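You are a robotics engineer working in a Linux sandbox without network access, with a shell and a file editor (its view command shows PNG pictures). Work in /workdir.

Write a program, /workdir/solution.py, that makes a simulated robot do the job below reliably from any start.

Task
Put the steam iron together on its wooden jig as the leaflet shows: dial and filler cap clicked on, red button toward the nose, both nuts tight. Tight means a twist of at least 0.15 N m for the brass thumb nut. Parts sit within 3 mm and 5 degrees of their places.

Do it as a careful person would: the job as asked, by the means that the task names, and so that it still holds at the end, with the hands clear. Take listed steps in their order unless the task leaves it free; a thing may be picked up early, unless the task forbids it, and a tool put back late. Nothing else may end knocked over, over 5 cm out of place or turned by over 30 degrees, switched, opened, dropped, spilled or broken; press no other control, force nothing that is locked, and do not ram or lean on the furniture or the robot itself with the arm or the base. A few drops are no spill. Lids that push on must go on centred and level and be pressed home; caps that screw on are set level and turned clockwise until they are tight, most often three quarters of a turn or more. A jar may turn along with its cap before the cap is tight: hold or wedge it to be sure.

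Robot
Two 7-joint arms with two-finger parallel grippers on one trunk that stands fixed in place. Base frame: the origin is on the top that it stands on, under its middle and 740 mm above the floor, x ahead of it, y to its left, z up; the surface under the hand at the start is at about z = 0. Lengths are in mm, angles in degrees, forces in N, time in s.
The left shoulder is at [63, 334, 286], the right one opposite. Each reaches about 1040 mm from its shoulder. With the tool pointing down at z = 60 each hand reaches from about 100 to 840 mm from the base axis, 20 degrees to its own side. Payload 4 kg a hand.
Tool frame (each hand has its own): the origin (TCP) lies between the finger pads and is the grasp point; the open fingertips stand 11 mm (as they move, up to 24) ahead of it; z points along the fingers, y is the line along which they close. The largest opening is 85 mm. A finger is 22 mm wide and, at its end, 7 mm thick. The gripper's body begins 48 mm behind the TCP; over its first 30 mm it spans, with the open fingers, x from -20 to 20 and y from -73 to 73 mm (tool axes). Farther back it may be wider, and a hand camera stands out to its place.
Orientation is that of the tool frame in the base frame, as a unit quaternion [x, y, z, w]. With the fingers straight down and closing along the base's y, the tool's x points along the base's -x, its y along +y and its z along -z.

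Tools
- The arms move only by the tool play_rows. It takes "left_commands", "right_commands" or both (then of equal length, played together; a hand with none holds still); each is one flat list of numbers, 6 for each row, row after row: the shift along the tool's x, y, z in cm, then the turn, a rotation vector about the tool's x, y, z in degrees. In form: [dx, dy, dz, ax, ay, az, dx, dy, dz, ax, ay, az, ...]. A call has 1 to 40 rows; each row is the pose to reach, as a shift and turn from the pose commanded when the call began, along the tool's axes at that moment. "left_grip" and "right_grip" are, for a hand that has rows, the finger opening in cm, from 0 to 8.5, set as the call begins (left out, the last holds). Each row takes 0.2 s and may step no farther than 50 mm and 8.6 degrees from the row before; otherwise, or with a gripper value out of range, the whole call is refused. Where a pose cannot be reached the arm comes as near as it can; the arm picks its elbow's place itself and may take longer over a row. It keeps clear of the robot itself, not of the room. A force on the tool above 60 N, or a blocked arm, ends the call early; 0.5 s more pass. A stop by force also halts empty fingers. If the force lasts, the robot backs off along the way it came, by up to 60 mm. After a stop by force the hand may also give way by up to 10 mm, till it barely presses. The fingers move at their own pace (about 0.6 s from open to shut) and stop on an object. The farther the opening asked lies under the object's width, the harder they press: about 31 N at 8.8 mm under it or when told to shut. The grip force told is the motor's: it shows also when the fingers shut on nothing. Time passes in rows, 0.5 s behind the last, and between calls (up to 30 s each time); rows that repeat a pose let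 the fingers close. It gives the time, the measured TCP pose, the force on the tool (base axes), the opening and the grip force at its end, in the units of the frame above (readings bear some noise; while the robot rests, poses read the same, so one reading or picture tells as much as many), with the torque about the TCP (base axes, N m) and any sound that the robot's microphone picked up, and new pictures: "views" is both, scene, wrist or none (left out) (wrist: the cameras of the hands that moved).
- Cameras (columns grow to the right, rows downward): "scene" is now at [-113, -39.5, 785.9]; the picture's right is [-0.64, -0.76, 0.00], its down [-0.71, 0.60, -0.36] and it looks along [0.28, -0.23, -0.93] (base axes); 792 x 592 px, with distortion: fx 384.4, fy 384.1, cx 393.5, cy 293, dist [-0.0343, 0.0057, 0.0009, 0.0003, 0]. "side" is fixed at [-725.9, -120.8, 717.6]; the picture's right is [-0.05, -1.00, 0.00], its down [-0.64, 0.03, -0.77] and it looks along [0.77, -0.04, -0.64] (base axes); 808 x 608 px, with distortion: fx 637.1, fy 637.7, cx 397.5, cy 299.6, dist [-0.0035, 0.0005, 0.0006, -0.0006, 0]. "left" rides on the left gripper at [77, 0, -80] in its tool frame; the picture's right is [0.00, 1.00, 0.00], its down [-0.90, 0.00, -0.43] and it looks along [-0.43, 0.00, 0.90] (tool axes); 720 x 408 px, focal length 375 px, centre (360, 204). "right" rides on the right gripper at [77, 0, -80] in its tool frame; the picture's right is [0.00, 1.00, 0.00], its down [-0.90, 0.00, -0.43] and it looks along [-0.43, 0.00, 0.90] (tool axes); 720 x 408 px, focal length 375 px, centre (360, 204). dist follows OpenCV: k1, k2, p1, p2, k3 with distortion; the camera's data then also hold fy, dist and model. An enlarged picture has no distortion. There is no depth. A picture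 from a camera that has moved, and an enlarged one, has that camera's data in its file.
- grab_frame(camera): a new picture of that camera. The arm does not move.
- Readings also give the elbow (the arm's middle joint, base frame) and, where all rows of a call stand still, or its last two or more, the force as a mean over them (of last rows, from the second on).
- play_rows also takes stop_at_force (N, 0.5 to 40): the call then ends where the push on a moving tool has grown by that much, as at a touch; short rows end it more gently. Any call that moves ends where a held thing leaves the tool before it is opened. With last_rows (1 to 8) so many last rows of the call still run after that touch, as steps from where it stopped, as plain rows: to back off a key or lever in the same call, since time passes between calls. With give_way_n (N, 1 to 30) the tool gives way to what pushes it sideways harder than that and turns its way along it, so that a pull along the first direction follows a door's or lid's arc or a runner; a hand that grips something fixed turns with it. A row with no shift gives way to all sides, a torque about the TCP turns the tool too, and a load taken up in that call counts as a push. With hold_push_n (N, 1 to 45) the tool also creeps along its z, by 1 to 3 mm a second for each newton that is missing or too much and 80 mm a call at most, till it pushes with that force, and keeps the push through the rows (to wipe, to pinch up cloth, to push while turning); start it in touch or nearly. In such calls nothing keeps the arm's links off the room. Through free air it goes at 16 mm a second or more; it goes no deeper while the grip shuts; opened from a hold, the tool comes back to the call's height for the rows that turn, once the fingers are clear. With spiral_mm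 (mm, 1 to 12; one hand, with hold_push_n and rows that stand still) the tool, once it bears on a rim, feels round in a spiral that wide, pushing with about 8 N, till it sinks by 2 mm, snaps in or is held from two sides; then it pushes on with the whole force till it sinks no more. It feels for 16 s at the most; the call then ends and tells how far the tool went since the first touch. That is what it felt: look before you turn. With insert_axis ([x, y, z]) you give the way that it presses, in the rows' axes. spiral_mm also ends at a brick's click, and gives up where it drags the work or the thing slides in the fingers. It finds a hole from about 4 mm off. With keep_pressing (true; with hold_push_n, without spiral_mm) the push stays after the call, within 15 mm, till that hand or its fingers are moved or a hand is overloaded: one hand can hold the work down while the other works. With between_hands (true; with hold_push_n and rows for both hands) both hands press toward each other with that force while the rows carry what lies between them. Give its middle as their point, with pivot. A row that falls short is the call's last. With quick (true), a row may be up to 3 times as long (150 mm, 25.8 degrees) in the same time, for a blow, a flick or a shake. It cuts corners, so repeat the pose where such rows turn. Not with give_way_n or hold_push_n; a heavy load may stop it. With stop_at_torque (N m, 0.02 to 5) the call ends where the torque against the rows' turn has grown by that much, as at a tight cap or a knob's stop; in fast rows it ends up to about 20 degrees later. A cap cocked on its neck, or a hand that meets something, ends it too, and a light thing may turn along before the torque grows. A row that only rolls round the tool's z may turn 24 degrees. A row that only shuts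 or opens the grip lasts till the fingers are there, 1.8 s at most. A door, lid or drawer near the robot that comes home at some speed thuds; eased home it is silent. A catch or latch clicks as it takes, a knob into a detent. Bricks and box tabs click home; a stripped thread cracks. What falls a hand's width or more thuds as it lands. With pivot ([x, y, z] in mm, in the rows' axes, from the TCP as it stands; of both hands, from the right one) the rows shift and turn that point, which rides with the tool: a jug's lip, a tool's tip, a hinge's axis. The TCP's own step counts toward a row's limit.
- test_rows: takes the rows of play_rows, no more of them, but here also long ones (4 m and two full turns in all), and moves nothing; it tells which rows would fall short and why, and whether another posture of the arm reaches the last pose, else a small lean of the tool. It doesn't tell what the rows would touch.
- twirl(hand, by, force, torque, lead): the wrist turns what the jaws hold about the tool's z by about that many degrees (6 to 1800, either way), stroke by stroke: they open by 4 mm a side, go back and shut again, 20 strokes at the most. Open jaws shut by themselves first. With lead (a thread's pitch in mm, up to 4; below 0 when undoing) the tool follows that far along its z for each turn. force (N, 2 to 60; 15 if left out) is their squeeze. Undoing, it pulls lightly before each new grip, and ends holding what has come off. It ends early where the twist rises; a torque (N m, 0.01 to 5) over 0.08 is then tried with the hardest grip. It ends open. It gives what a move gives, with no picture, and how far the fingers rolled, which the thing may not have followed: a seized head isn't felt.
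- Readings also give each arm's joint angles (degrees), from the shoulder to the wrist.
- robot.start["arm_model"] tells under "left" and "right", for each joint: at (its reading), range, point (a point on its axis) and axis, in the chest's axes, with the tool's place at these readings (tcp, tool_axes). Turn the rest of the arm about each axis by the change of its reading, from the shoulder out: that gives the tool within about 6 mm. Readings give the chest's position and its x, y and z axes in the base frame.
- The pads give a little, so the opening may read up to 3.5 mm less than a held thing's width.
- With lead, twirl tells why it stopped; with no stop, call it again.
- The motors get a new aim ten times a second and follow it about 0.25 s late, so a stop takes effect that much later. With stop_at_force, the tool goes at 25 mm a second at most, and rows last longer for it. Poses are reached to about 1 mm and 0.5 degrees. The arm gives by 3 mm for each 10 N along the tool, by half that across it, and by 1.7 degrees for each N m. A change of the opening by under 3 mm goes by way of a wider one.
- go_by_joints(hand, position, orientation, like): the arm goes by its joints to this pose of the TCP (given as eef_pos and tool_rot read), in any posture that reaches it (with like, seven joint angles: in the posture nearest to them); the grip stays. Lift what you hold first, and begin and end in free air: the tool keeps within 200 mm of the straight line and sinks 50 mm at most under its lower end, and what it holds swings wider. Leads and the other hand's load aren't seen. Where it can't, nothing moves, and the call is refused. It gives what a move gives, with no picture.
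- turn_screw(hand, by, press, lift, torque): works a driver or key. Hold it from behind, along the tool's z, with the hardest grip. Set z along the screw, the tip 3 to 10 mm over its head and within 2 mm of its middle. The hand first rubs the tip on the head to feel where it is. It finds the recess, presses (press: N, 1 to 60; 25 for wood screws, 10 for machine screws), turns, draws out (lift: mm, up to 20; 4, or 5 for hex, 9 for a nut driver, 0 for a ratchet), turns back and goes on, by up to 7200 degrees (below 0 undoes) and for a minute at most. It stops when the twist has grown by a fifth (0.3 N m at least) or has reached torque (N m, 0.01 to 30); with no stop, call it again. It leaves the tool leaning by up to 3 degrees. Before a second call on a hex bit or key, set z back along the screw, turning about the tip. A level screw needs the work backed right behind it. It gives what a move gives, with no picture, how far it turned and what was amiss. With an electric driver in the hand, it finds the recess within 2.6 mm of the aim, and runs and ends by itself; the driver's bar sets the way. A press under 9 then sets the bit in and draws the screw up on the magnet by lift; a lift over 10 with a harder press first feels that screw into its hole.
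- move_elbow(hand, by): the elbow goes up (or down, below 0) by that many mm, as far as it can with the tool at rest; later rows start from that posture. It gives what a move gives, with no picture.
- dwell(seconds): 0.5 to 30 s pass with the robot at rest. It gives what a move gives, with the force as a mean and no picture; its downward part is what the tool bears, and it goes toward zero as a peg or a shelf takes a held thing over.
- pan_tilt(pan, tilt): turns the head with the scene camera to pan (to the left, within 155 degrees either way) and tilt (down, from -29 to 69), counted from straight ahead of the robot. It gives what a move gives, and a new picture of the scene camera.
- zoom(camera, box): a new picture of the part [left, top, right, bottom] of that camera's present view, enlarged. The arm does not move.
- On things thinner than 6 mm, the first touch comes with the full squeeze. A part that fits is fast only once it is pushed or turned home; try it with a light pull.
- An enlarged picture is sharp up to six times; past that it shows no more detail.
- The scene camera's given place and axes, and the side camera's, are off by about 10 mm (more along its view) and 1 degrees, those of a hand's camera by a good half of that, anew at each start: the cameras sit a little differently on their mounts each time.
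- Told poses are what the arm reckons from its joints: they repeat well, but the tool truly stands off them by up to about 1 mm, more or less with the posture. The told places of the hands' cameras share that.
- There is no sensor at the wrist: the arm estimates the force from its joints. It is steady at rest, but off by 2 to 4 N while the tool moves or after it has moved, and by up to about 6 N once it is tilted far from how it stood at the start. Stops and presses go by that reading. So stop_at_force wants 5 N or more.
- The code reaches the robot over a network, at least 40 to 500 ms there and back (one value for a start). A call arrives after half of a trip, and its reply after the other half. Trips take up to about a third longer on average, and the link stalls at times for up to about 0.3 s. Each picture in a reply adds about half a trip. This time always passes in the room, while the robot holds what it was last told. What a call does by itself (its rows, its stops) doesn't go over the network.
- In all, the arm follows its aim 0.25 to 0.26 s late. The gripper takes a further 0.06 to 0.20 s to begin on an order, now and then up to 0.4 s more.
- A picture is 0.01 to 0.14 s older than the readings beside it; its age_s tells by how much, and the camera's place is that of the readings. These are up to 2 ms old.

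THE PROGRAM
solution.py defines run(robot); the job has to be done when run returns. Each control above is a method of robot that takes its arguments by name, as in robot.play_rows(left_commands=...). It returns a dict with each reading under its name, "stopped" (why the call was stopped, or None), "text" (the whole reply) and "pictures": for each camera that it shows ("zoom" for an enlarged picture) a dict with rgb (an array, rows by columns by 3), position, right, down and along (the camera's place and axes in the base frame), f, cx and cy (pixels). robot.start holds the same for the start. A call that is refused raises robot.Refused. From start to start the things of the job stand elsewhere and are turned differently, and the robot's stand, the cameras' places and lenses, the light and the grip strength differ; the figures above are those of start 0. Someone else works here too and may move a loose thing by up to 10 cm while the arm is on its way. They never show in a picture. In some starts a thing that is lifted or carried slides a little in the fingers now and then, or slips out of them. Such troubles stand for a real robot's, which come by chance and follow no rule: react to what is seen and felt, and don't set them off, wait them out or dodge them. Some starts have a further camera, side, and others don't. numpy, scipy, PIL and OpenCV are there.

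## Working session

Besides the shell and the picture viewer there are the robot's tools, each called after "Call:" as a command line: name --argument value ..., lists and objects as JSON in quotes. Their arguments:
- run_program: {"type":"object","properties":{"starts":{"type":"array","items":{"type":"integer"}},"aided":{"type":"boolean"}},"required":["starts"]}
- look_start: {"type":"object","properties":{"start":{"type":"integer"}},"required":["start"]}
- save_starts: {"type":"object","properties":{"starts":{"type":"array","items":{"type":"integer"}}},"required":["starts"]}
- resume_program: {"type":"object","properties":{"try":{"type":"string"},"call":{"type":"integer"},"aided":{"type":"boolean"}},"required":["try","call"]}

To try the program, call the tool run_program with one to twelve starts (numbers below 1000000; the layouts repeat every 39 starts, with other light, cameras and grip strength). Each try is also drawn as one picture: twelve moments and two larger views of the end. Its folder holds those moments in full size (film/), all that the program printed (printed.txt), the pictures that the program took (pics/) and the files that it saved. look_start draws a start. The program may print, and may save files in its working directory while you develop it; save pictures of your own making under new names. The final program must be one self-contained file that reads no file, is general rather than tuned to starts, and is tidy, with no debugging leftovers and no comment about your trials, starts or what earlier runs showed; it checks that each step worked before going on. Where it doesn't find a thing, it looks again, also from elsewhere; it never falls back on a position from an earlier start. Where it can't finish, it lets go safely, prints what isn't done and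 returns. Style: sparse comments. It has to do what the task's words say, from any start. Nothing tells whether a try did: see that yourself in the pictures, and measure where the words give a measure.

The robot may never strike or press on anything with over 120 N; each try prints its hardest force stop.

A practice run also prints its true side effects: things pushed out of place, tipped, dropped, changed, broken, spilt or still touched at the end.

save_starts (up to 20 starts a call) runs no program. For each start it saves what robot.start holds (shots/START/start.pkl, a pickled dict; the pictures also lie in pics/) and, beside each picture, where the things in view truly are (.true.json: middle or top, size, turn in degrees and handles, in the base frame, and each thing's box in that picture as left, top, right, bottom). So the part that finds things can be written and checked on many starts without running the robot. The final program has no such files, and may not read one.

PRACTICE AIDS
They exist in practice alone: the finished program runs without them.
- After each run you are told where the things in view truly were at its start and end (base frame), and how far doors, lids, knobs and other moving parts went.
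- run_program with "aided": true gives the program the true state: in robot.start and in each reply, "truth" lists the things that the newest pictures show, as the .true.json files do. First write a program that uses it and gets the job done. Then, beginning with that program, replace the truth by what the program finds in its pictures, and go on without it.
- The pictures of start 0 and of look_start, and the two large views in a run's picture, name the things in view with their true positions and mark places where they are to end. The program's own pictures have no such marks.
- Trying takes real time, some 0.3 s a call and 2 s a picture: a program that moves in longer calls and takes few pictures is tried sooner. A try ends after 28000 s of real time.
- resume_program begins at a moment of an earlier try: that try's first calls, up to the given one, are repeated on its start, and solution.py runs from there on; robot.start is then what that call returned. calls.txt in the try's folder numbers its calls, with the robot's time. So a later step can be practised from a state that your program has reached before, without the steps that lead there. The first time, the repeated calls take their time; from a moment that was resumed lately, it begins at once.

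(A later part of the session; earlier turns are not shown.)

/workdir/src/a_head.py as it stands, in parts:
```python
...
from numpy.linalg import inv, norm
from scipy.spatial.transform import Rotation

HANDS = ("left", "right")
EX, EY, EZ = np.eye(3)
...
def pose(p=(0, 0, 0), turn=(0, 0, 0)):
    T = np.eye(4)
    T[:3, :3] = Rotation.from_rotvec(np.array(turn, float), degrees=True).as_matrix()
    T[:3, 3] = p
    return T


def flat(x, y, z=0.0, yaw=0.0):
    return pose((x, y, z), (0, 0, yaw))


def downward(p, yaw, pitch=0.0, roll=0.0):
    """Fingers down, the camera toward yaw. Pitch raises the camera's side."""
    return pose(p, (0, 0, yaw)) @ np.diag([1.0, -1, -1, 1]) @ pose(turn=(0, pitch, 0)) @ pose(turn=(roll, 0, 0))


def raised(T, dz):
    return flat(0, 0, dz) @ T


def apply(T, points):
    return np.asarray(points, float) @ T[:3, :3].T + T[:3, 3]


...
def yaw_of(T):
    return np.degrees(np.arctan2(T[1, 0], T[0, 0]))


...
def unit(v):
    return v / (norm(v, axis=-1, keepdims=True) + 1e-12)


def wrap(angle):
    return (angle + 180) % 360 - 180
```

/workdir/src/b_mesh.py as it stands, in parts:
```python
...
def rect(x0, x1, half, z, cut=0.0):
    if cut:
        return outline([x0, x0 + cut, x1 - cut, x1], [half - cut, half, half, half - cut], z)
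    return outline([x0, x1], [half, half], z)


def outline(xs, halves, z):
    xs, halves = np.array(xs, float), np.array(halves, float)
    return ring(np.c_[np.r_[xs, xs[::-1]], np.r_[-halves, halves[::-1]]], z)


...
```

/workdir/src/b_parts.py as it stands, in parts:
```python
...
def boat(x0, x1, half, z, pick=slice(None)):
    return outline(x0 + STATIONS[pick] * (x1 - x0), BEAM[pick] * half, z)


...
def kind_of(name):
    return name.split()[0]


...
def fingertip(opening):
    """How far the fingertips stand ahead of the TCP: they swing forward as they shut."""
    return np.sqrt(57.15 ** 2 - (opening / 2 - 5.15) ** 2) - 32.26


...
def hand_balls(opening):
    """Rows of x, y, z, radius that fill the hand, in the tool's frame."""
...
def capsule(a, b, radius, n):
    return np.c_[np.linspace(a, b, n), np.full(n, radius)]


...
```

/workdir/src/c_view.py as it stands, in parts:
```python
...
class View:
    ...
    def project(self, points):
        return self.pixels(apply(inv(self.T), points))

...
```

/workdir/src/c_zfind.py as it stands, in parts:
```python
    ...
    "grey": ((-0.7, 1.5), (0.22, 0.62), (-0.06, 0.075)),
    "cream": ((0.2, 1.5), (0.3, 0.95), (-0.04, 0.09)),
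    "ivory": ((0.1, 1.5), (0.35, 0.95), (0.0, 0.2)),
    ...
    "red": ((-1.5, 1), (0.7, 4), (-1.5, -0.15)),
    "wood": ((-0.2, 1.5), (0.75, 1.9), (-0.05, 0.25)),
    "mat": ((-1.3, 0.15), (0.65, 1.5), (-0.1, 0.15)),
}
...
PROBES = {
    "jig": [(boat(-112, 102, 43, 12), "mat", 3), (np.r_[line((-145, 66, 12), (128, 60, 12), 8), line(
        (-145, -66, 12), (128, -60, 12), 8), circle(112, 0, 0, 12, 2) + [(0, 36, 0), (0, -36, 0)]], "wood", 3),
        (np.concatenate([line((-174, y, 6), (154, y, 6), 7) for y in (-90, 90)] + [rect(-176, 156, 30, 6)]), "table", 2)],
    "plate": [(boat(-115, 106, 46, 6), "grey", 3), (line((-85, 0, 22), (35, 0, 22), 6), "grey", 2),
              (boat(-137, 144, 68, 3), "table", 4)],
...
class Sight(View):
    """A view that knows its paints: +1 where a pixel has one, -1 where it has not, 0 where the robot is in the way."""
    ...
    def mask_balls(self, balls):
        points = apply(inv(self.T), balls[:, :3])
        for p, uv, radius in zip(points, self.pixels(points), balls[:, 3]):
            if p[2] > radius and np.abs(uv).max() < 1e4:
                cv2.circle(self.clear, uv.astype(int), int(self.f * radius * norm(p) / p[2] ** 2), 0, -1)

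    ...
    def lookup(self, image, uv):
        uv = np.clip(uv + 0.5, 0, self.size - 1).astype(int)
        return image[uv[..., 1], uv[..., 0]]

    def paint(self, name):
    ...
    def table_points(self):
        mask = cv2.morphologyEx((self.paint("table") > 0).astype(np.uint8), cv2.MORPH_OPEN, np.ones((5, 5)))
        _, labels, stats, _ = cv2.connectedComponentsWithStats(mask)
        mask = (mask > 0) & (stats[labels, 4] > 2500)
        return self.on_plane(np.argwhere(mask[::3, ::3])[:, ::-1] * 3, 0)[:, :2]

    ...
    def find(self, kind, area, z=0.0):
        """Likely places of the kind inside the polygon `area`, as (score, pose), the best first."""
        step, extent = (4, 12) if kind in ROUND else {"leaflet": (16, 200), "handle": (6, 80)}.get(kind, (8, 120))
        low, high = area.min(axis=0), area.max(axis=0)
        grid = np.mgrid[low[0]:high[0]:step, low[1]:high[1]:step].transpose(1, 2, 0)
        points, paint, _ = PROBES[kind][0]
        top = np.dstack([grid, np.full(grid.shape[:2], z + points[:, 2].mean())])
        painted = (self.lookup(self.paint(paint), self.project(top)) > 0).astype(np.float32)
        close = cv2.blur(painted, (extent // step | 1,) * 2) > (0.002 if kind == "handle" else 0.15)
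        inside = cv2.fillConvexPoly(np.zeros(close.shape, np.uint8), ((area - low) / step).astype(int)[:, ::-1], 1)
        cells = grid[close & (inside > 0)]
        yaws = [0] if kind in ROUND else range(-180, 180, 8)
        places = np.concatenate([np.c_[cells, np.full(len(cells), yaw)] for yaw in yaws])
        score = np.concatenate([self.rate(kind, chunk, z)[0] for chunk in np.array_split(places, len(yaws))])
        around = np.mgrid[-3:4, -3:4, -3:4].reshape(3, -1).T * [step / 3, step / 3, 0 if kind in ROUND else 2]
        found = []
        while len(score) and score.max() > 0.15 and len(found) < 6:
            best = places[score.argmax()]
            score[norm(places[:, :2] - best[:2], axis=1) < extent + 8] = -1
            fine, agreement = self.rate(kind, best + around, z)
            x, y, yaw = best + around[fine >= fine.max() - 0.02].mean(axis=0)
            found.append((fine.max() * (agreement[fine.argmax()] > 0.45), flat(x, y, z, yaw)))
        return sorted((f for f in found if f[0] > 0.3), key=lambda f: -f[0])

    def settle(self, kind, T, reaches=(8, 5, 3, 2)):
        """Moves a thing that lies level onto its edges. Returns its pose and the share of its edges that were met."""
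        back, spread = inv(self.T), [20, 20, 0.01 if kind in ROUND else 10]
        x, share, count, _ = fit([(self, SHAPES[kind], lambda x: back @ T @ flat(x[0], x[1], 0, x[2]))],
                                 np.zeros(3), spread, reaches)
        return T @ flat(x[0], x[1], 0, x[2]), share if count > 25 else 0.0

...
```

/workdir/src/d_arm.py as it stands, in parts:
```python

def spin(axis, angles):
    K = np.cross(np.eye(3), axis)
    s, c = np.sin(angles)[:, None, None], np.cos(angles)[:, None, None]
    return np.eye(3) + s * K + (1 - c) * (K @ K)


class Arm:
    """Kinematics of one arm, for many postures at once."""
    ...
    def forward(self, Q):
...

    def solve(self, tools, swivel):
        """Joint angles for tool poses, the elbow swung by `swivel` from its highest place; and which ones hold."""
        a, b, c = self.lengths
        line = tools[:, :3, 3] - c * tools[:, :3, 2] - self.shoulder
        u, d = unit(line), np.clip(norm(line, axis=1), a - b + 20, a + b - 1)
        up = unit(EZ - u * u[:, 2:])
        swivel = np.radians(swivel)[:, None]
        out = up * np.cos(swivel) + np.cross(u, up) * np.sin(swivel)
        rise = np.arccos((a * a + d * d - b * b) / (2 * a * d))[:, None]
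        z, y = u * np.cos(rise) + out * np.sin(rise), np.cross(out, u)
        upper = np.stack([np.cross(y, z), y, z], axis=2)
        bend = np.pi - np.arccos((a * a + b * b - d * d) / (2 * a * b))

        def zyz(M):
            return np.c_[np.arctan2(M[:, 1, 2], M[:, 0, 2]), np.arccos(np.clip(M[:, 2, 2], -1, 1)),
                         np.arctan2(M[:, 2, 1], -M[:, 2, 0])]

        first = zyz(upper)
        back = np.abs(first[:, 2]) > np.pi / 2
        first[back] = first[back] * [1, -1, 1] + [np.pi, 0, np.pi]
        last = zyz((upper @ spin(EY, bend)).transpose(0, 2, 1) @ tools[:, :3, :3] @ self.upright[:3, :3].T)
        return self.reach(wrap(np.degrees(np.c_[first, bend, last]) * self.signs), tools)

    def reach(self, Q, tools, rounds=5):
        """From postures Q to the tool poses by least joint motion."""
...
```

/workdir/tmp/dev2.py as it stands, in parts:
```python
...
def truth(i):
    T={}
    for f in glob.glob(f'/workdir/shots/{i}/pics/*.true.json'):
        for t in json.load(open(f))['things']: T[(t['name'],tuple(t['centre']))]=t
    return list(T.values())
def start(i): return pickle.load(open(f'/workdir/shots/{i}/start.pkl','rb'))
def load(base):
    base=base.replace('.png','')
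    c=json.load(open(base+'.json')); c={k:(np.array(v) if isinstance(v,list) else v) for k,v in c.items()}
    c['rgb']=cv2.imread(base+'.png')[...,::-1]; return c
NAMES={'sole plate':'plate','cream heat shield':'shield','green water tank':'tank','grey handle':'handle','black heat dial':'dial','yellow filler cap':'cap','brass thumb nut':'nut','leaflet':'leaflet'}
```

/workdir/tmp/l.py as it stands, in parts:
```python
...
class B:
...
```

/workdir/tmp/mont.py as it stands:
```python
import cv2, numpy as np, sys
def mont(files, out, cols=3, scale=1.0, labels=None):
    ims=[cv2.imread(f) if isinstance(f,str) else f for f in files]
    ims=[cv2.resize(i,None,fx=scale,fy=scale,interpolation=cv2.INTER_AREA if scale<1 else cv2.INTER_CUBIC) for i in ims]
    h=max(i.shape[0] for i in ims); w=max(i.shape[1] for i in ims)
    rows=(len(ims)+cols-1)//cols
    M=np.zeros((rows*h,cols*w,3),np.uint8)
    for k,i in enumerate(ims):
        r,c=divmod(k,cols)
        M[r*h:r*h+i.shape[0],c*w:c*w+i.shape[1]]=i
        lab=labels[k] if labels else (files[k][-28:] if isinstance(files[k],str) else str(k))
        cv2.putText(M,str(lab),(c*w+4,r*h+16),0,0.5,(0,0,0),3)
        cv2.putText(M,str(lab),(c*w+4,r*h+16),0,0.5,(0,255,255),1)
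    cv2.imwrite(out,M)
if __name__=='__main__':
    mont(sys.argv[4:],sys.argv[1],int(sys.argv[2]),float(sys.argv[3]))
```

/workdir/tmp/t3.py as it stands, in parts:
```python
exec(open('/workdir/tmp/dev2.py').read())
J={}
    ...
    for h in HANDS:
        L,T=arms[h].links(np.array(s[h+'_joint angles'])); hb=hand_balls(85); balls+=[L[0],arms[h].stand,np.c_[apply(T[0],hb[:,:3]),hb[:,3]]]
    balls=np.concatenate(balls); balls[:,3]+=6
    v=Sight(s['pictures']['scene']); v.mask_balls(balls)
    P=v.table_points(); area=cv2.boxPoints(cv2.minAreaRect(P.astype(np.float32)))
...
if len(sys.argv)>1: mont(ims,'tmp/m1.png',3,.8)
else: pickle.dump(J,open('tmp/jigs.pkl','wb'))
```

View /workdir/tmp/m1.png

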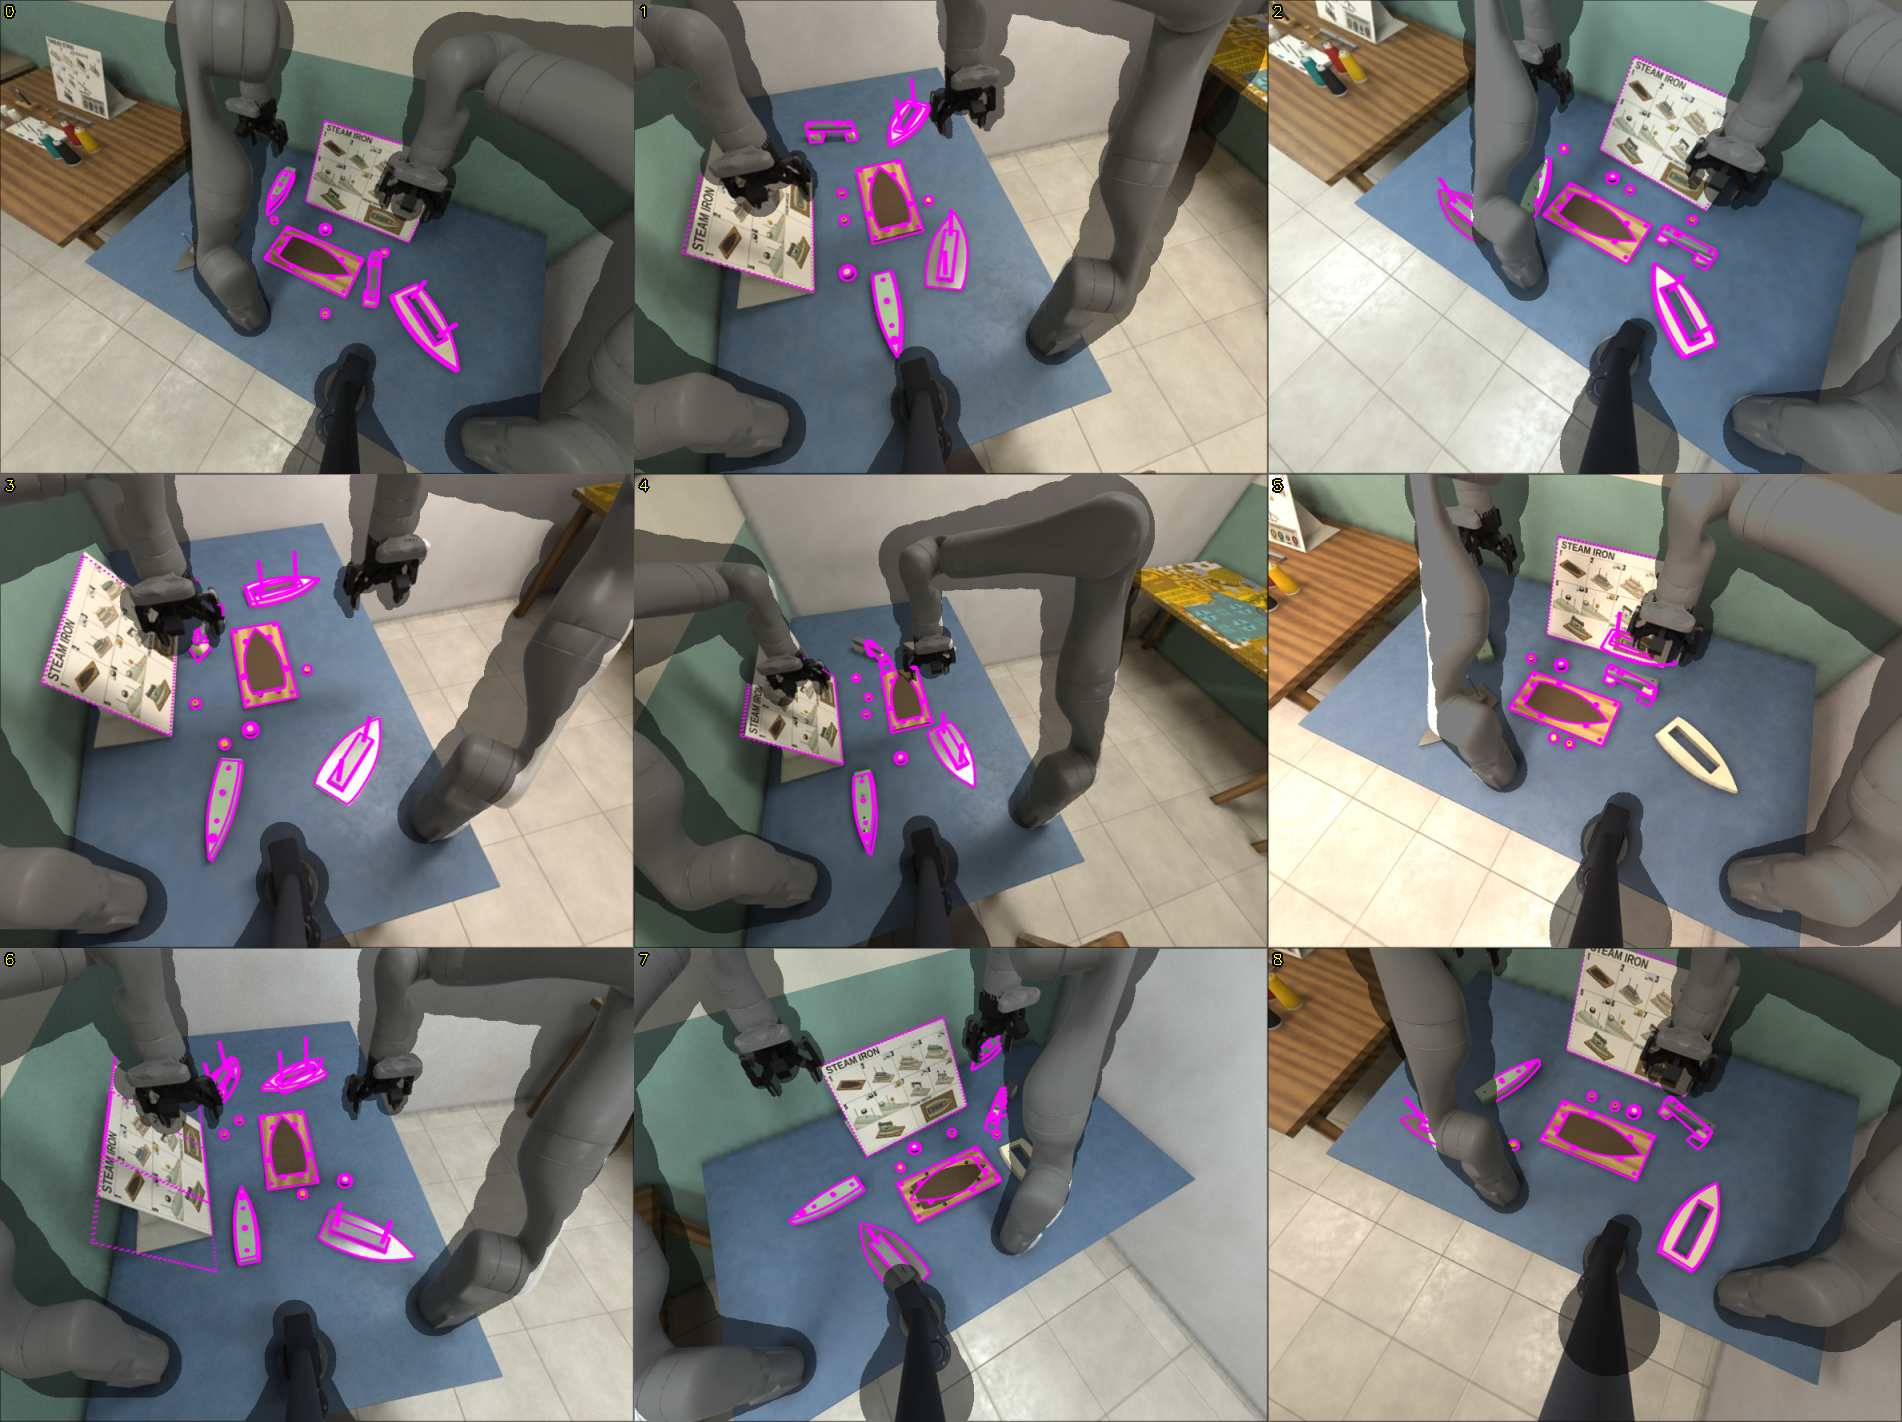

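```bash
cd /workdir && python - <<'E'
s=open('src/c_zfind.py').read()
a=s.index('    "jig": [(boat'); b=s.index('    "plate": [(boat')
s=s[:a]+'''    "jig": [(boat(-112, 102, 43, 12), "mat", 2), (rect(-114, -95, 37, 12), "mat", 1),
            (np.r_[outline([90, 105, 122], [44, 36, 28], 12)], "wood", 1),
            (np.r_[outline(np.linspace(-147, 128, 8), [66] * 8, 12)], "wood", 2),
            (np.r_[outline(np.linspace(-174, 154, 7), [90] * 7, 6), rect(-176, 156, 30, 6)], "table", 2)],
'''.replace('np.r_[outline([90, 105, 122], [44, 36, 28], 12)]','outline([90, 105, 122], [44, 36, 28], 12)').replace('np.r_[outline(np.linspace(-147, 128, 8), [66] * 8, 12)]','outline(np.linspace(-147, 128, 8), [66] * 8, 12)')+s[b:]
s=s.replace('"cream": ((0.2, 1.5), (0.3, 0.95), (-0.04, 0.09))','"cream": ((0.2, 1.5), (0.3, 0.95), (-0.04, 0.125))')
open('src/c_zfind.py','w').write(s)
s=open('src/a_head.py').read()
s=s.replace("from scipy.spatial.transform import Rotation","from scipy.sparse.csgraph import dijkstra\nfrom scipy.spatial.distance import cdist\nfrom scipy.spatial.transform import Rotation")
s+='''

def placed(T, balls):
    """Balls (x, y, z, radius) carried by one pose or by many."""
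    centres = balls[:, :3] @ np.swapaxes(T[..., :3, :3], -1, -2) + T[..., None, :3, 3]
    return np.concatenate([centres, np.broadcast_to(balls[:, 3:], (*centres.shape[:-1], 1))], axis=-1)
'''
open('src/a_head.py','w').write(s)
s=open('src/d_arm.py').read()
s=s.replace('''    def solve(self''','''    def body(self, q, opening=85):
        links, tools = self.links(q)
        return np.r_[self.stand, links[0], placed(tools[0], hand_balls(opening))]

    def solve(self''')
s=s.replace("\n\ndef spin","\n\n# ---------------------------------------------------------------- arms and obstacles\n\ndef spin",1)
open('src/d_arm.py','w').write(s)
E
cat > src/e_plan.py <<'E'


class Space:
    """What one arm must keep clear of: things as (kind, pose), walls as (normal, offset), and the rest of the robot."""

    def __init__(self, arm, things, walls, others):
        self.arm = arm
        self.balls = np.r_[MAST, others]
        solids = [(EZ[None], np.zeros(1))] + [(normal[None], np.array([offset])) for normal, offset in walls]
        for kind, T in things:
            for normals, offsets in HULLS[kind].planes:
                normals = normals @ T[:3, :3].T
                solids.append((normals, offsets + normals @ T[:3, 3] + (18 if kind == "leaflet" else 0)))
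        self.normals, self.offsets = (np.concatenate(column) for column in zip(*solids))
        self.firsts = np.cumsum([0] + [len(offsets) for _, offsets in solids[:-1]])

    def from_solids(self, balls):
        heights = balls[..., :3] @ self.normals.T - self.offsets
        return (np.maximum.reduceat(heights, self.firsts, axis=-1).min(axis=-1) - balls[..., 3]).min(axis=-1)

    @staticmethod
    def from_balls(balls, others):
        gaps = cdist(balls[..., :3].reshape(-1, 3), others[:, :3]) - others[:, 3]
        return (gaps.min(axis=1).reshape(balls.shape[:-1]) - balls[..., 3]).min(axis=-1)

    def hand_room(self, tools, opening, load=None):
        """The gaps of the hand to the things, and to the robot less a reserve; a load counts toward the second."""
        balls = placed(tools, hand_balls(opening))
        gap = self.from_solids(balls)
        if load is not None:
            balls = np.concatenate([balls, placed(tools, load)], axis=1)
        return np.minimum(gap, self.from_balls(balls, np.r_[self.balls, self.arm.stand]) - 8)

    def room(self, Q, opening, load=None, carried=False):
        """For each posture the smallest gap. A load that is not yet carried may touch things."""
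        links, tools = self.arm.links(Q)
        gap = np.minimum(self.from_solids(links), self.from_balls(links, self.balls)) - 8
        gap = np.minimum(gap, self.hand_room(tools, opening, load))
        tips = placed(tools, hand_balls(opening)[::3] if load is None else np.r_[hand_balls(opening)[::3], load[::3]])
        upper = norm(tips[:, :, None, :3] - links[:, None, :6, :3], axis=3) - tips[..., 3:] - 60
        gap = np.minimum(gap, upper.min(axis=(1, 2)))
        return np.minimum(gap, self.from_solids(placed(tools, load))) if carried and load is not None else gap

    def postures(self, tools, rise, opening, load=None):
        """For each tool pose the best posture that also allows a straight rise: costs, postures there and above."""
        cost, low, high = np.full(len(tools), np.inf), np.zeros((len(tools), 7)), np.zeros((len(tools), 7))
        open_ones = np.flatnonzero(self.hand_room(tools, opening, load) > 0.3)
        for swivels in ([0], [15, -15, 30, -30], [45, -45, 60, -60]):
            if not len(open_ones):
                break
            i, swivel = np.repeat(open_ones, len(swivels)), np.tile(swivels, len(open_ones)).astype(float)
            Q, ok = self.arm.solve(tools[i], swivel)
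            i, swivel, Q = i[ok], swivel[ok], Q[ok]
            first, worst, slack = Q, np.full(len(i), np.inf), np.full(len(i), np.inf)
            for share in np.linspace(0, 1, 5) if len(i) else ():
                Q, ok = self.arm.reach(Q, raised(tools[i], share * rise), 4)
                gap = self.room(Q, opening, load, carried=share == 1)
                worst = np.minimum(worst, np.where(ok, gap - (8 if share == 1 else 0), -1))
                slack = np.minimum(slack, self.arm.slack(Q))
            for k in np.flatnonzero(worst > 0):
                price = abs(swivel[k]) / 15 + 2 * np.exp(-slack[k] / 5) + 2 * np.exp(-gap[k] / 20)
                if price < cost[i[k]]:
                    cost[i[k]], low[i[k]], high[i[k]] = price, first[k], Q[k]
            open_ones = open_ones[cost[open_ones] > 1 + max(swivels) / 15]
        return cost, low, high

    def route(self, start, goal, opening, load=None):
        """Postures to pass through, joined by straight moves of the joints, or None."""
        random = np.random.default_rng(0)
        for count, wanted in ((0, 25), (40, 25), (120, 12)):
            nodes = np.array([start, goal])
            if count:
                share = np.r_[[0, 1] * 5, random.random(count)][:, None]
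                Q = start + share * (goal - start)
                Q[10:, :3] += random.normal(0, [20, 5, 20], (count, 3))
                tools = self.arm.forward(Q)[2]
                outward = unit((tools[:, :3, 3] - self.arm.shoulder) * [1, 1, 0])
                tools[:, :3, 3] += random.uniform(0, 300, (len(Q), 1)) * EZ
                tools[4:, :3, 3] += random.uniform(-250, 100, (len(Q) - 4, 1)) * outward[4:]
                Q, _ = self.arm.reach(Q, tools)
                nodes = np.r_[nodes, Q[(self.arm.slack(Q) > 0) & (self.room(Q, opening, load, True) > wanted)]]
            needed = np.minimum(self.room(nodes, opening, load, True) - 3, wanted)
            lengths = norm((nodes[:, None] - nodes) * [2, 2, 1, 1.5, 0.7, 1, 0.3], axis=2) + 25
            checked = np.zeros(lengths.shape, bool)
            for _ in range(400):
                total, before = dijkstra(lengths, indices=0, return_predecessors=True)
                if np.isinf(total[1]):
                    break
                path = [1]
                while path[0]:
                    path.insert(0, before[path[0]])
                for a, b in zip(path, path[1:]):
                    if not checked[a, b]:
                        steps = np.linspace(nodes[a], nodes[b], int(lengths[a, b] / 3))
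                        floor = np.linspace(needed[a], needed[b], len(steps))
                        checked[a, b] = (self.room(steps, opening, load, True) > floor).all()
                    if not checked[a, b]:
                        lengths[a, b] = lengths[b, a] = 0
                        break
                else:
                    return nodes[path[1:]]
        return None


# ---------------------------------------------------------------- grips

# For each kind: the width held, the opening to come with, and the height to rise from the table and over the seat.
GRIPS = {"plate": (40, 66, 165, 60), "shield": (34.5, 54, 130, 165), "tank": (58.5, 80, 130, 150),
         "handle": (30, 56, 130, 125), "dial": (38.5, 60, 130, 115), "cap": (24, 46, 130, 115),
         "nut": (22.8, 46, 130, 60)}


def load_balls(kind, T):
    return np.c_[apply(T, HULLS[kind].points[::2]), np.zeros(len(HULLS[kind].points[::2]))]


def grips(kind):
    """Tool poses in the part's frame, with what each costs."""
    tip = fingertip(GRIPS[kind][0])
    if kind in ROUND:
        spots = [(0, 0, 3, yaw, 0) for yaw in range(-180, 180, 20)]
    else:
        spots = {"plate": [(-12, 0, 9, 0, 0), (-43, 0, 9, 180, 0.3)],
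                 "shield": [(-25, y, 8, yaw, 0) for y in (37.7, -37.7) for yaw in (0, 180)],
                 "tank": [(-35, 0, 8, 180, 0), (-20, 0, 8, 0, 0.5)],
                 "handle": [(-8, 0, 44, 0, 0), (-3, 0, 44, 180, 0)]}[kind]
    found = []
    for x, y, z, yaw, cost in spots:
        for pitch in (0, 12, -12, 24, 36, 48):
            corner = 11 * np.sin(np.radians(abs(pitch)))
            T = downward((x, y, z + 0.7 * corner), yaw, pitch) @ pose((0, 0, -tip))
            found.append((cost + abs(pitch) / 8, T))
    return np.array([cost for cost, _ in found]), np.array([T for _, T in found])
E
python tmp/t3.py >/dev/null
cat >> tmp/dev2.py <<'E'
def layout(i):
    s=start(i); tr=truth(i)
    arms={h:Arm(s['arm_model'][h],np.array(s['chest position'])) for h in HANDS}
    things=[(NAMES[t['name']],flat(*t['centre'][:2],0,t['yaw'])) for t in tr]
    return s,arms,things
E
cat > tmp/t4.py <<'E'
exec(open('/workdir/tmp/dev2.py').read())
# approximate true jig + table per layout
out={}
for i in range(39):
    s,arms,things=layout(i)
    balls=np.concatenate([MAST[:-8]]+[arms[h].body(np.array(s[h+'_joint angles'])) for h in HANDS]); balls[:,3]+=6
    v=Sight(s['pictures']['scene']); v.mask_balls(balls)
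    P=v.table_points(); area=cv2.boxPoints(cv2.minAreaRect(P.astype(np.float32)))
    J=v.settle('jig',v.find('jig',area)[0][1],(12,8,6))[0]
    A=[];B=[]
    for k,T in things:
        T2,sh=v.settle(k,T,(40,25,15,8,6))
        if sh>.7 and k!='leaflet' and norm(T2[:2,3]-T[:2,3])<60 and k not in('cap','nut'): A.append(T2[:2,3]);B.append(T[:2,3])
    A=np.array(A);B=np.array(B)
    M,_=cv2.estimateAffinePartial2D(A,B,method=cv2.LMEDS) if len(A)>2 else (np.c_[np.eye(2),(B-A).mean(0)],0)
    J=flat(*(M@np.r_[J[:2,3],1]),0,yaw_of(J)+np.degrees(np.arctan2(M[1,0],M[0,0])))
    area=np.c_[area,np.ones(4)]@M.T
    out[i]=(J,area)
    lf=[T for k,T in things if k=='leaflet'][0]
    print(i,J[:2,3].round(),round(yaw_of(J)),'leaflet in jig',(inv(J)@lf)[:2,3].round(),'n',len(things),'table',apply(inv(J),np.c_[area,np.zeros(4)])[:,:2].min(0).round(),apply(inv(J),np.c_[area,np.zeros(4)])[:,:2].max(0).round())
pickle.dump(out,open('tmp/jigs.pkl','wb'))
E
python tmp/t4.py
```

```text
0 [   1. -155.] -135 leaflet in jig [ 65. 347.] n 9 table [-706. -373.] [698. 485.]
1 [612. -41.] 0 leaflet in jig [-75. 324.] n 9 table [-716. -365.] [703. 491.]
2 [ 317. -210.] -88 leaflet in jig [ 33. 296.] n 9 table [-709. -378.] [708. 484.]
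3 [310. 240.] -90 leaflet in jig [ 67. 298.] n 9 table [-711. -370.] [684. 479.]
4 [ 260. -111.] -90 leaflet in jig [ -2. 350.] n 9 table [-714. -369.] [683. 483.]
5 [614. -40.] 0 leaflet in jig [ 19. 345.] n 9 table [-712. -368.] [681. 480.]
6 [ 312. -210.] -90 leaflet in jig [ 40. 347.] n 9 table [-705. -373.] [703. 489.]
7 [ 259. -259.] -90 leaflet in jig [ -3. 340.] n 9 table [-705. -369.] [700. 493.]
8 [310.  41.] -90 leaflet in jig [ 26. 334.] n 9 table [-701. -374.] [702. 486.]
9 [ 310. -159.] -90 leaflet in jig [-45. 350.] n 9 table [-708. -372.] [688. 479.]
10 [310. 241.] -90 leaflet in jig [ 49. 314.] n 9 table [-710. -372.] [696. 491.]
11 [625. -46.] -1 leaflet in jig [-46. 367.] n 9 table [-737. -379.] [728. 502.]
12 [523. -47.] -1 leaflet in jig [ 69. 325.] n 9 table [-727. -384.] [731. 499.]
13 [ 310. -259.] -90 leaflet in jig [ -2. 350.] n 9 table [-710. -369.] [684. 478.]
14 [ 316. -269.] -89 leaflet in jig [-124.  324.] n 9 table [-733. -391.] [729. 511.]
15 [607. -40.] 0 leaflet in jig [-39. 354.] n 9 table [-708. -367.] [679. 485.]
16 [ 310. -259.] -90 leaflet in jig [-16. 333.] n 9 table [-707. -370.] [687. 478.]
17 [312. 238.] -90 leaflet in jig [  4. 348.] n 9 table [-707. -368.] [682. 477.]
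18 [ 262. -205.] -90 leaflet in jig [ 15. 355.] n 9 table [-697. -375.] [702. 488.]
19 [ 260. -311.] -90 leaflet in jig [-24. 342.] n 9 table [-713. -369.] [686. 486.]
20 [ 308. -263.] -90 leaflet in jig [114. 336.] n 9 table [-717. -373.] [694. 484.]
21 [607. -40.] 0 leaflet in jig [-50. 331.] n 9 table [-706. -367.] [684. 482.]
22 [ 309. -159.] -90 leaflet in jig [-81. 294.] n 9 table [-695. -372.] [695. 481.]
23 [608. -40.] 0 leaflet in jig [ 45. 351.] n 9 table [-712. -371.] [671. 488.]
24 [467. -40.] -180 leaflet in jig [-108. -353.] n 9 table [-718. -482.] [667. 372.]
25 [309. 238.] -90 leaflet in jig [ 60. 335.] n 9 table [-719. -369.] [684. 489.]
26 [625. -31.] 1 leaflet in jig [ 24. 335.] n 9 table [-732. -377.] [707. 495.]
27 [309. -61.] -90 leaflet in jig [-41. 336.] n 9 table [-717. -369.] [682. 480.]
28 [ 313. -265.] -90 leaflet in jig [-11. 350.] n 9 table [-725. -380.] [700. 499.]
29 [ 310. -158.] -90 leaflet in jig [ 24. 326.] n 9 table [-707. -367.] [683. 471.]
30 [610. -40.] 0 leaflet in jig [-77. 348.] n 9 table [-709. -367.] [685. 481.]
31 [610. -41.] 0 leaflet in jig [ 54. 328.] n 9 table [-716. -372.] [681. 494.]
32 [ 311. -261.] -90 leaflet in jig [ -4. 340.] n 9 table [-713. -376.] [700. 480.]
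33 [616. -40.] 0 leaflet in jig [ -4. 355.] n 9 table [-720. -375.] [701. 486.]
34 [ 310. -259.] -90 leaflet in jig [ -3. 345.] n 9 table [-707. -372.] [697. 478.]
35 [510. -40.] 0 leaflet in jig [-56. 346.] n 9 table [-713. -373.] [683. 483.]
36 [511. -42.] 0 leaflet in jig [ 65. 344.] n 9 table [-722. -378.] [677. 495.]
37 [310. 139.] -90 leaflet in jig [-25. 354.] n 9 table [-714. -370.] [678. 484.]
38 [ 261. -110.] -90 leaflet in jig [-126.  353.] n 9 table [-716. -372.] [689. 477.]
```

```bash
cd /workdir && python tmp/t3.py 24 34 | cut -c1-200; python - <<'E'
exec(open('/workdir/tmp/dev2.py').read())
s,arms,things=layout(24)
v=Sight(s['pictures']['scene']); 
for T in ([467,-40,180],[505,-40,0],[500,-40,0],[495,-40,0],[490,-40,0]):
    for pts,p,w in PROBES['jig']: print(v.lookup(v.paint(p),v.project(apply(flat(T[0],T[1],0,T[2]),pts))).mean().round(2),end=' ')
    print()
u=v.project(np.array([[500,-40,12.]]))[0].astype(int)
sl=np.s_[u[1]-80:u[1]+80,u[0]-80:u[0]+80]
ims=[v.rgb[sl][...,::-1]]+[np.repeat(((v.paint(p)[sl]+1)*127).astype(np.uint8)[...,None],3,2) for p in('mat','wood','table')]
mont([np.ascontiguousarray(i) for i in ims],'tmp/m1.png',4,2.5)
print(v.maps['tones'][u[1],u[0]-40:u[0]+40:4].T)
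E
```

```text
24 [ 860. 1402.] le:0.71 ji:0.85/0.4 pl:1.00 0.52/0.6!!510,65 sh:0.51 ta:1.00 0.30/0.2!!141,53 ha:0.80 di:1.00 ca:1.00n0.8 1.00n0.9 0.87c1.0 0.73c1.0 1.5s
34 [ 849. 1408.] le:0.94 ji:1.00/0.8 pl:0.77 0.32/0.6!!717,94 sh: ta:1.00 0.39/0.4!!882,19 ha:0.90/0.4!!65,-171 di:1.00 ca:1.00n0.9 1.00c1.0 1.00n1.0 1.3s
0.75 1.0 1.0 0.75 0.78 
1.0 1.0 1.0 1.0 1.0 
1.0 1.0 1.0 1.0 0.89 
1.0 1.0 1.0 1.0 0.78 
1.0 1.0 0.67 1.0 0.78 
[[-0.08 -0.18 -0.28  0.04  0.18 -0.15 -0.56 -0.55 -0.56 -0.56 -0.58 -0.59 -0.61 -0.64 -0.63 -0.64 -0.28 -0.01 -0.06 -0.3 ]
 [-0.04 -0.03  0.62  1.13  1.06  0.99  0.89  0.89  0.87  0.88  0.88  0.89  0.9   0.92  0.9   0.91  1.03  1.11  0.92  0.08]
 [ 0.    0.01  0.02  0.1   0.11  0.09  0.05  0.05  0.05  0.04  0.05  0.05  0.05  0.05  0.05  0.05  0.09  0.1   0.06 -0.01]]
```

View /workdir/tmp/m1.png

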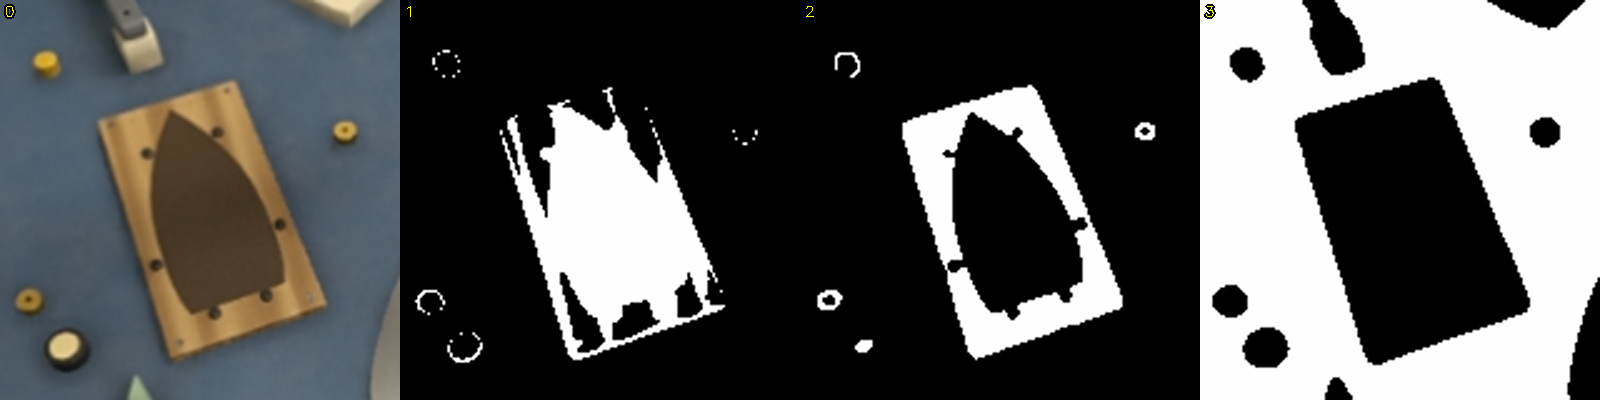

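```bash
cd /workdir && python - <<'E'
s=open('src/c_zfind.py').read()
s=s.replace('"mat": ((-1.3, 0.15)','"mat": ((-1.5, -0.18)').replace('"wood": ((-0.2, 1.5)','"wood": ((-0.3, 1.5)')
s=s.replace('range(-180, 180, 8)','range(-180, 180, 6)')
s=s.replace('''            score[norm(places[:, :2] - best[:2], axis=1) < extent + 8] = -1
''','''            score[(norm(places[:, :2] - best[:2], axis=1) < extent + 8) & (abs(wrap(places[:, 2] - best[2])) < 90)] = -1
''')
open('src/c_zfind.py','w').write(s)
E
python tmp/t4.py | awk '{printf "%s ",$0; print ""}' | cut -c1-22 | tr '\n' '|'
cat >> tmp/dev2.py <<'E'
def room(i):
    J,_=pickle.load(open('/workdir/tmp/jigs.pkl','rb'))[i]
    s,arms,things=layout(i)
    walls=[]
    for n,d in ((-J[:3,1],480),(-J[:3,0],690)):
        off=n@J[:3,3]-d+30
        off=min(off,min(n@a.shoulder for a in arms.values())-75)
        walls.append((n,off))
    return s,arms,things,J,walls
E
cat > tmp/t5.py <<'E'
exec(open('/workdir/tmp/dev2.py').read())
for i in map(int,sys.argv[1:]) if len(sys.argv)>1 else range(39):
    s,arms,things,J,walls=room(i); t0=time.time()
    loose=list(things); stack=[('jig',J)]; I=raised(J,12); out=[]
    for name,seat in SEATS.items():
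        k=kind_of(name); j=[n for n,(kk,T) in enumerate(loose) if kk==k][0]; T=loose[j][1]
        w,op,r1,r2=GRIPS[k]; gc,G=grips(k); rest=loose[:j]+loose[j+1:]; res=[]
        for h in HANDS:
            o=arms[HANDS[1-HANDS.index(h)]]; others=np.r_[o.stand,capsule(o.shoulder,o.shoulder+[0,0,420],55,8)]
            sp=Space(arms[h],rest+stack,walls,others)
            c1,_,_=sp.postures(T@G,r1,op)
            sp=Space(arms[h],rest+stack[:1]+(stack[1:2] if k in ROUND else []),walls,others)
            c2,_,_=sp.postures(raised(I@seat@G,8),r2,w+10)
            if k in ROUND:
                c1=c1.reshape(-1,6).min(0); c2=c2.reshape(-1,6).min(0); g=gc[:6].copy()
                if k=='nut': g[1:]=np.inf
                res.append(((c1+c2+g).min(),(c1+gc[:6]).min(),(c2+g).min()))
            else:
                g=gc.copy()
                if k=='plate': g[np.arange(len(g))%6>0]=np.inf
                res.append(((c1+c2+g).min(),(c1+g).min(),(c2+g).min()))
        res=np.array(res); b=res[:,0].argmin()
        out.append(f'{name[:2]}:{"LR"[b]}{res[b,0]:.0f}' if np.isfinite(res[b,0]) else f'{name[:2]}:RELAY{res[:,1].round()}{res[:,2].round()}'+(f'@{T[:2,3]}{yaw_of(T):.0f}' if np.isinf(res[:,1]).all() else ''))
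        loose=rest; stack.append((k,I@seat))
    print(i,' '.join(out),f'{time.time()-t0:.0f}s')
E
echo; python tmp/t5.py
```

```text
0 [   1. -155.] -135 l|1 [611. -41.] 0 leafle|2 [ 317. -210.] -88 le|3 [310. 240.] -90 leaf|4 [ 260. -111.] -90 le|5 [614. -40.] 0 leafle|6 [ 312. -210.] -90 le|7 [ 259. -259.] -90 le|8 [310.  41.] -90 leaf|9 [ 310. -159.] -90 le|10 [310. 241.] -90 lea|11 [625. -46.] -1 leaf|12 [523. -47.] -1 leaf|13 [ 310. -259.] -90 l|14 [ 316. -269.] -89 l|15 [608. -40.] 0 leafl|16 [ 310. -259.] -90 l|17 [312. 238.] -90 lea|18 [ 262. -205.] -90 l|19 [ 260. -311.] -90 l|20 [ 308. -263.] -90 l|21 [607. -40.] 0 leafl|22 [ 309. -159.] -90 l|23 [608. -40.] 0 leafl|24 [509. -39.] 0 leafl|25 [309. 238.] -90 lea|26 [625. -31.] 1 leafl|27 [309. -61.] -90 lea|28 [ 313. -265.] -90 l|29 [ 310. -158.] -90 l|30 [610. -40.] 0 leafl|31 [610. -41.] 0 leafl|32 [ 311. -261.] -90 l|33 [616. -40.] 0 leafl|34 [ 310. -259.] -90 l|35 [510. -40.] 0 leafl|36 [511. -42.] 0 leafl|37 [310. 139.] -90 lea|38 [ 261. -110.] -90 l|
0 pl:L2 sh:L4 ta:L0 di:L0 ca:L1 ha:R5 nu:RELAY[inf inf][0. 0.]@[ 139. -318.]46 nu:RELAY[2. 7.][0. 3.] 2s
1 pl:L1 sh:RELAY[inf  3.][0. 0.] ta:R0 di:R0 ca:R3 ha:RELAY[inf inf][0. 0.]@[896. 155.]135 nu:R0 nu:R0 2s
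2 pl:L0 sh:R2 ta:L0 di:R0 ca:L0 ha:R0 nu:L0 nu:RELAY[2. 6.][0. 0.] 2s
3 pl:L2 sh:L0 ta:L1 di:L1 ca:L1 ha:L0 nu:L1 nu:R1 2s
4 pl:R1 sh:L3 ta:L0 di:L0 ca:L0 ha:R0 nu:RELAY[inf inf][0. 0.]@[108.  -4.]163 nu:L0 2s
5 pl:L0 sh:RELAY[inf inf][0. 0.]@[ 912. -159.]-84 ta:R0 di:R0 ca:R2 ha:L2 nu:R0 nu:R0 2s
6 pl:L0 sh:R0 ta:R0 di:L1 ca:L3 ha:R0 nu:L0 nu:L0 2s
7 pl:L1 sh:R2 ta:L0 di:L0 ca:L2 ha:R1 nu:L0 nu:L0 2s
8 pl:RELAY[inf inf][0. 0.]@[231. 454.]106 sh:R0 ta:L0 di:R0 ca:L0 ha:L0 nu:R0 nu:R0 2s
9 pl:R1 sh:R0 ta:L0 di:L0 ca:L0 ha:R0 nu:L0 nu:L0 2s
10 pl:L1 sh:L0 ta:L1 di:L1 ca:R0 ha:L0 nu:L0 nu:R0 2s
11 pl:L1 sh:R3 ta:R0 di:L2 ca:R3 ha:L6 nu:R0 nu:R2 2s
12 pl:L1 sh:R0 ta:R0 di:R0 ca:R0 ha:L5 nu:L1 nu:RELAY[2. 3.][0. 0.] 2s
13 pl:R1 sh:R1 ta:L0 di:L0 ca:R1 ha:R0 nu:L0 nu:R0 2s
14 pl:L0 sh:R3 ta:L0 di:R1 ca:R1 ha:R0 nu:L1 nu:R0 2s
15 pl:R0 sh:R3 ta:R0 di:R0 ca:R4 ha:RELAY[inf  6.][0. 0.] nu:R0 nu:RELAY[0. 2.][inf  0.] 2s
16 pl:L1 sh:R0 ta:L0 di:L0 ca:R8 ha:R0 nu:L0 nu:RELAY[inf  4.][0. 0.] 1s
17 pl:RELAY[inf inf][1. 0.]@[145. 532.]160 sh:L0 ta:L1 di:L1 ca:R0 ha:R0 nu:RELAY[3. 0.][ 0. inf] nu:L0 2s
18 pl:L0 sh:R4 ta:L0 di:L0 ca:L0 ha:R0 nu:L0 nu:RELAY[5. 7.][0. 1.] 2s
19 pl:L0 sh:R3 ta:L0 di:RELAY[inf inf][0. 2.]@[ 145. -293.]-45 ca:R2 ha:R2 nu:L0 nu:RELAY[ 0. inf][inf  1.] 2s
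20 pl:L1 sh:R6 ta:L0 di:L0 ca:R1 ha:R0 nu:L1 nu:L0 2s
21 pl:R0 sh:RELAY[inf inf][0. 0.]@[ 944. -179.]143 ta:R0 di:R0 ca:R1 ha:RELAY[inf inf][0. 0.]@[941.  90.]-106 nu:R0 nu:RELAY[0. 2.][inf  0.] 2s
22 pl:R0 sh:R1 ta:L0 di:L0 ca:R1 ha:R0 nu:R0 nu:L0 2s
23 pl:L1 sh:R2 ta:R0 di:R0 ca:R1 ha:L5 nu:L1 nu:RELAY[1. 3.][inf  0.] 2s
24 pl:L0 sh:R2 ta:R0 di:R0 ca:L2 ha:R3 nu:R0 nu:R0 2s
25 pl:L2 sh:L1 ta:L2 di:L1 ca:L0 ha:L0 nu:L0 nu:L0 2s
26 pl:L1 sh:R0 ta:R0 di:L1 ca:R3 ha:R6 nu:L1 nu:R0 2s
27 pl:RELAY[inf inf][0. 0.]@[258. 365.]-139 sh:R1 ta:RELAY[inf inf][0. 0.]@[484. 173.]-86 di:R0 ca:R0 ha:L0 nu:R0 nu:R0 2s
28 pl:R1 sh:R0 ta:L0 di:R1 ca:R1 ha:R0 nu:R0 nu:R0 2s
29 pl:R0 sh:R1 ta:L0 di:L0 ca:L2 ha:R0 nu:R0 nu:L0 2s
30 pl:L0 sh:RELAY[inf inf][0. 0.]@[ 933. -101.]111 ta:R0 di:R0 ca:R1 ha:L7 nu:RELAY[2. 3.][0. 0.] nu:RELAY[1. 3.][inf  0.] 2s
31 pl:L1 sh:R6 ta:R1 di:R0 ca:R1 ha:L3 nu:R0 nu:R0 2s
32 pl:L0 sh:R2 ta:L0 di:L0 ca:R1 ha:R0 nu:R0 nu:R0 2s
33 pl:L0 sh:RELAY[inf  5.][0. 0.] ta:R0 di:R0 ca:R4 ha:RELAY[inf inf][0. 0.]@[914.  24.]93 nu:L1 nu:R1 2s
34 pl:L0 sh:R1 ta:L0 di:L0 ca:R1 ha:R0 nu:R0 nu:R0 2s
35 pl:L0 sh:R2 ta:R0 di:L1 ca:L1 ha:L4 nu:R0 nu:R0 2s
36 pl:L1 sh:R2 ta:R1 di:L1 ca:R0 ha:RELAY[ 5. inf][0. 0.] nu:R0 nu:R0 2s
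37 pl:L1 sh:L0 ta:L0 di:R0 ca:R2 ha:R0 nu:R0 nu:R0 2s
38 pl:R0 sh:R0 ta:R0 di:L1 ca:L0 ha:RELAY[inf inf][0. 0.]@[  76. -214.]-8 nu:L0 nu:L0 2s
```

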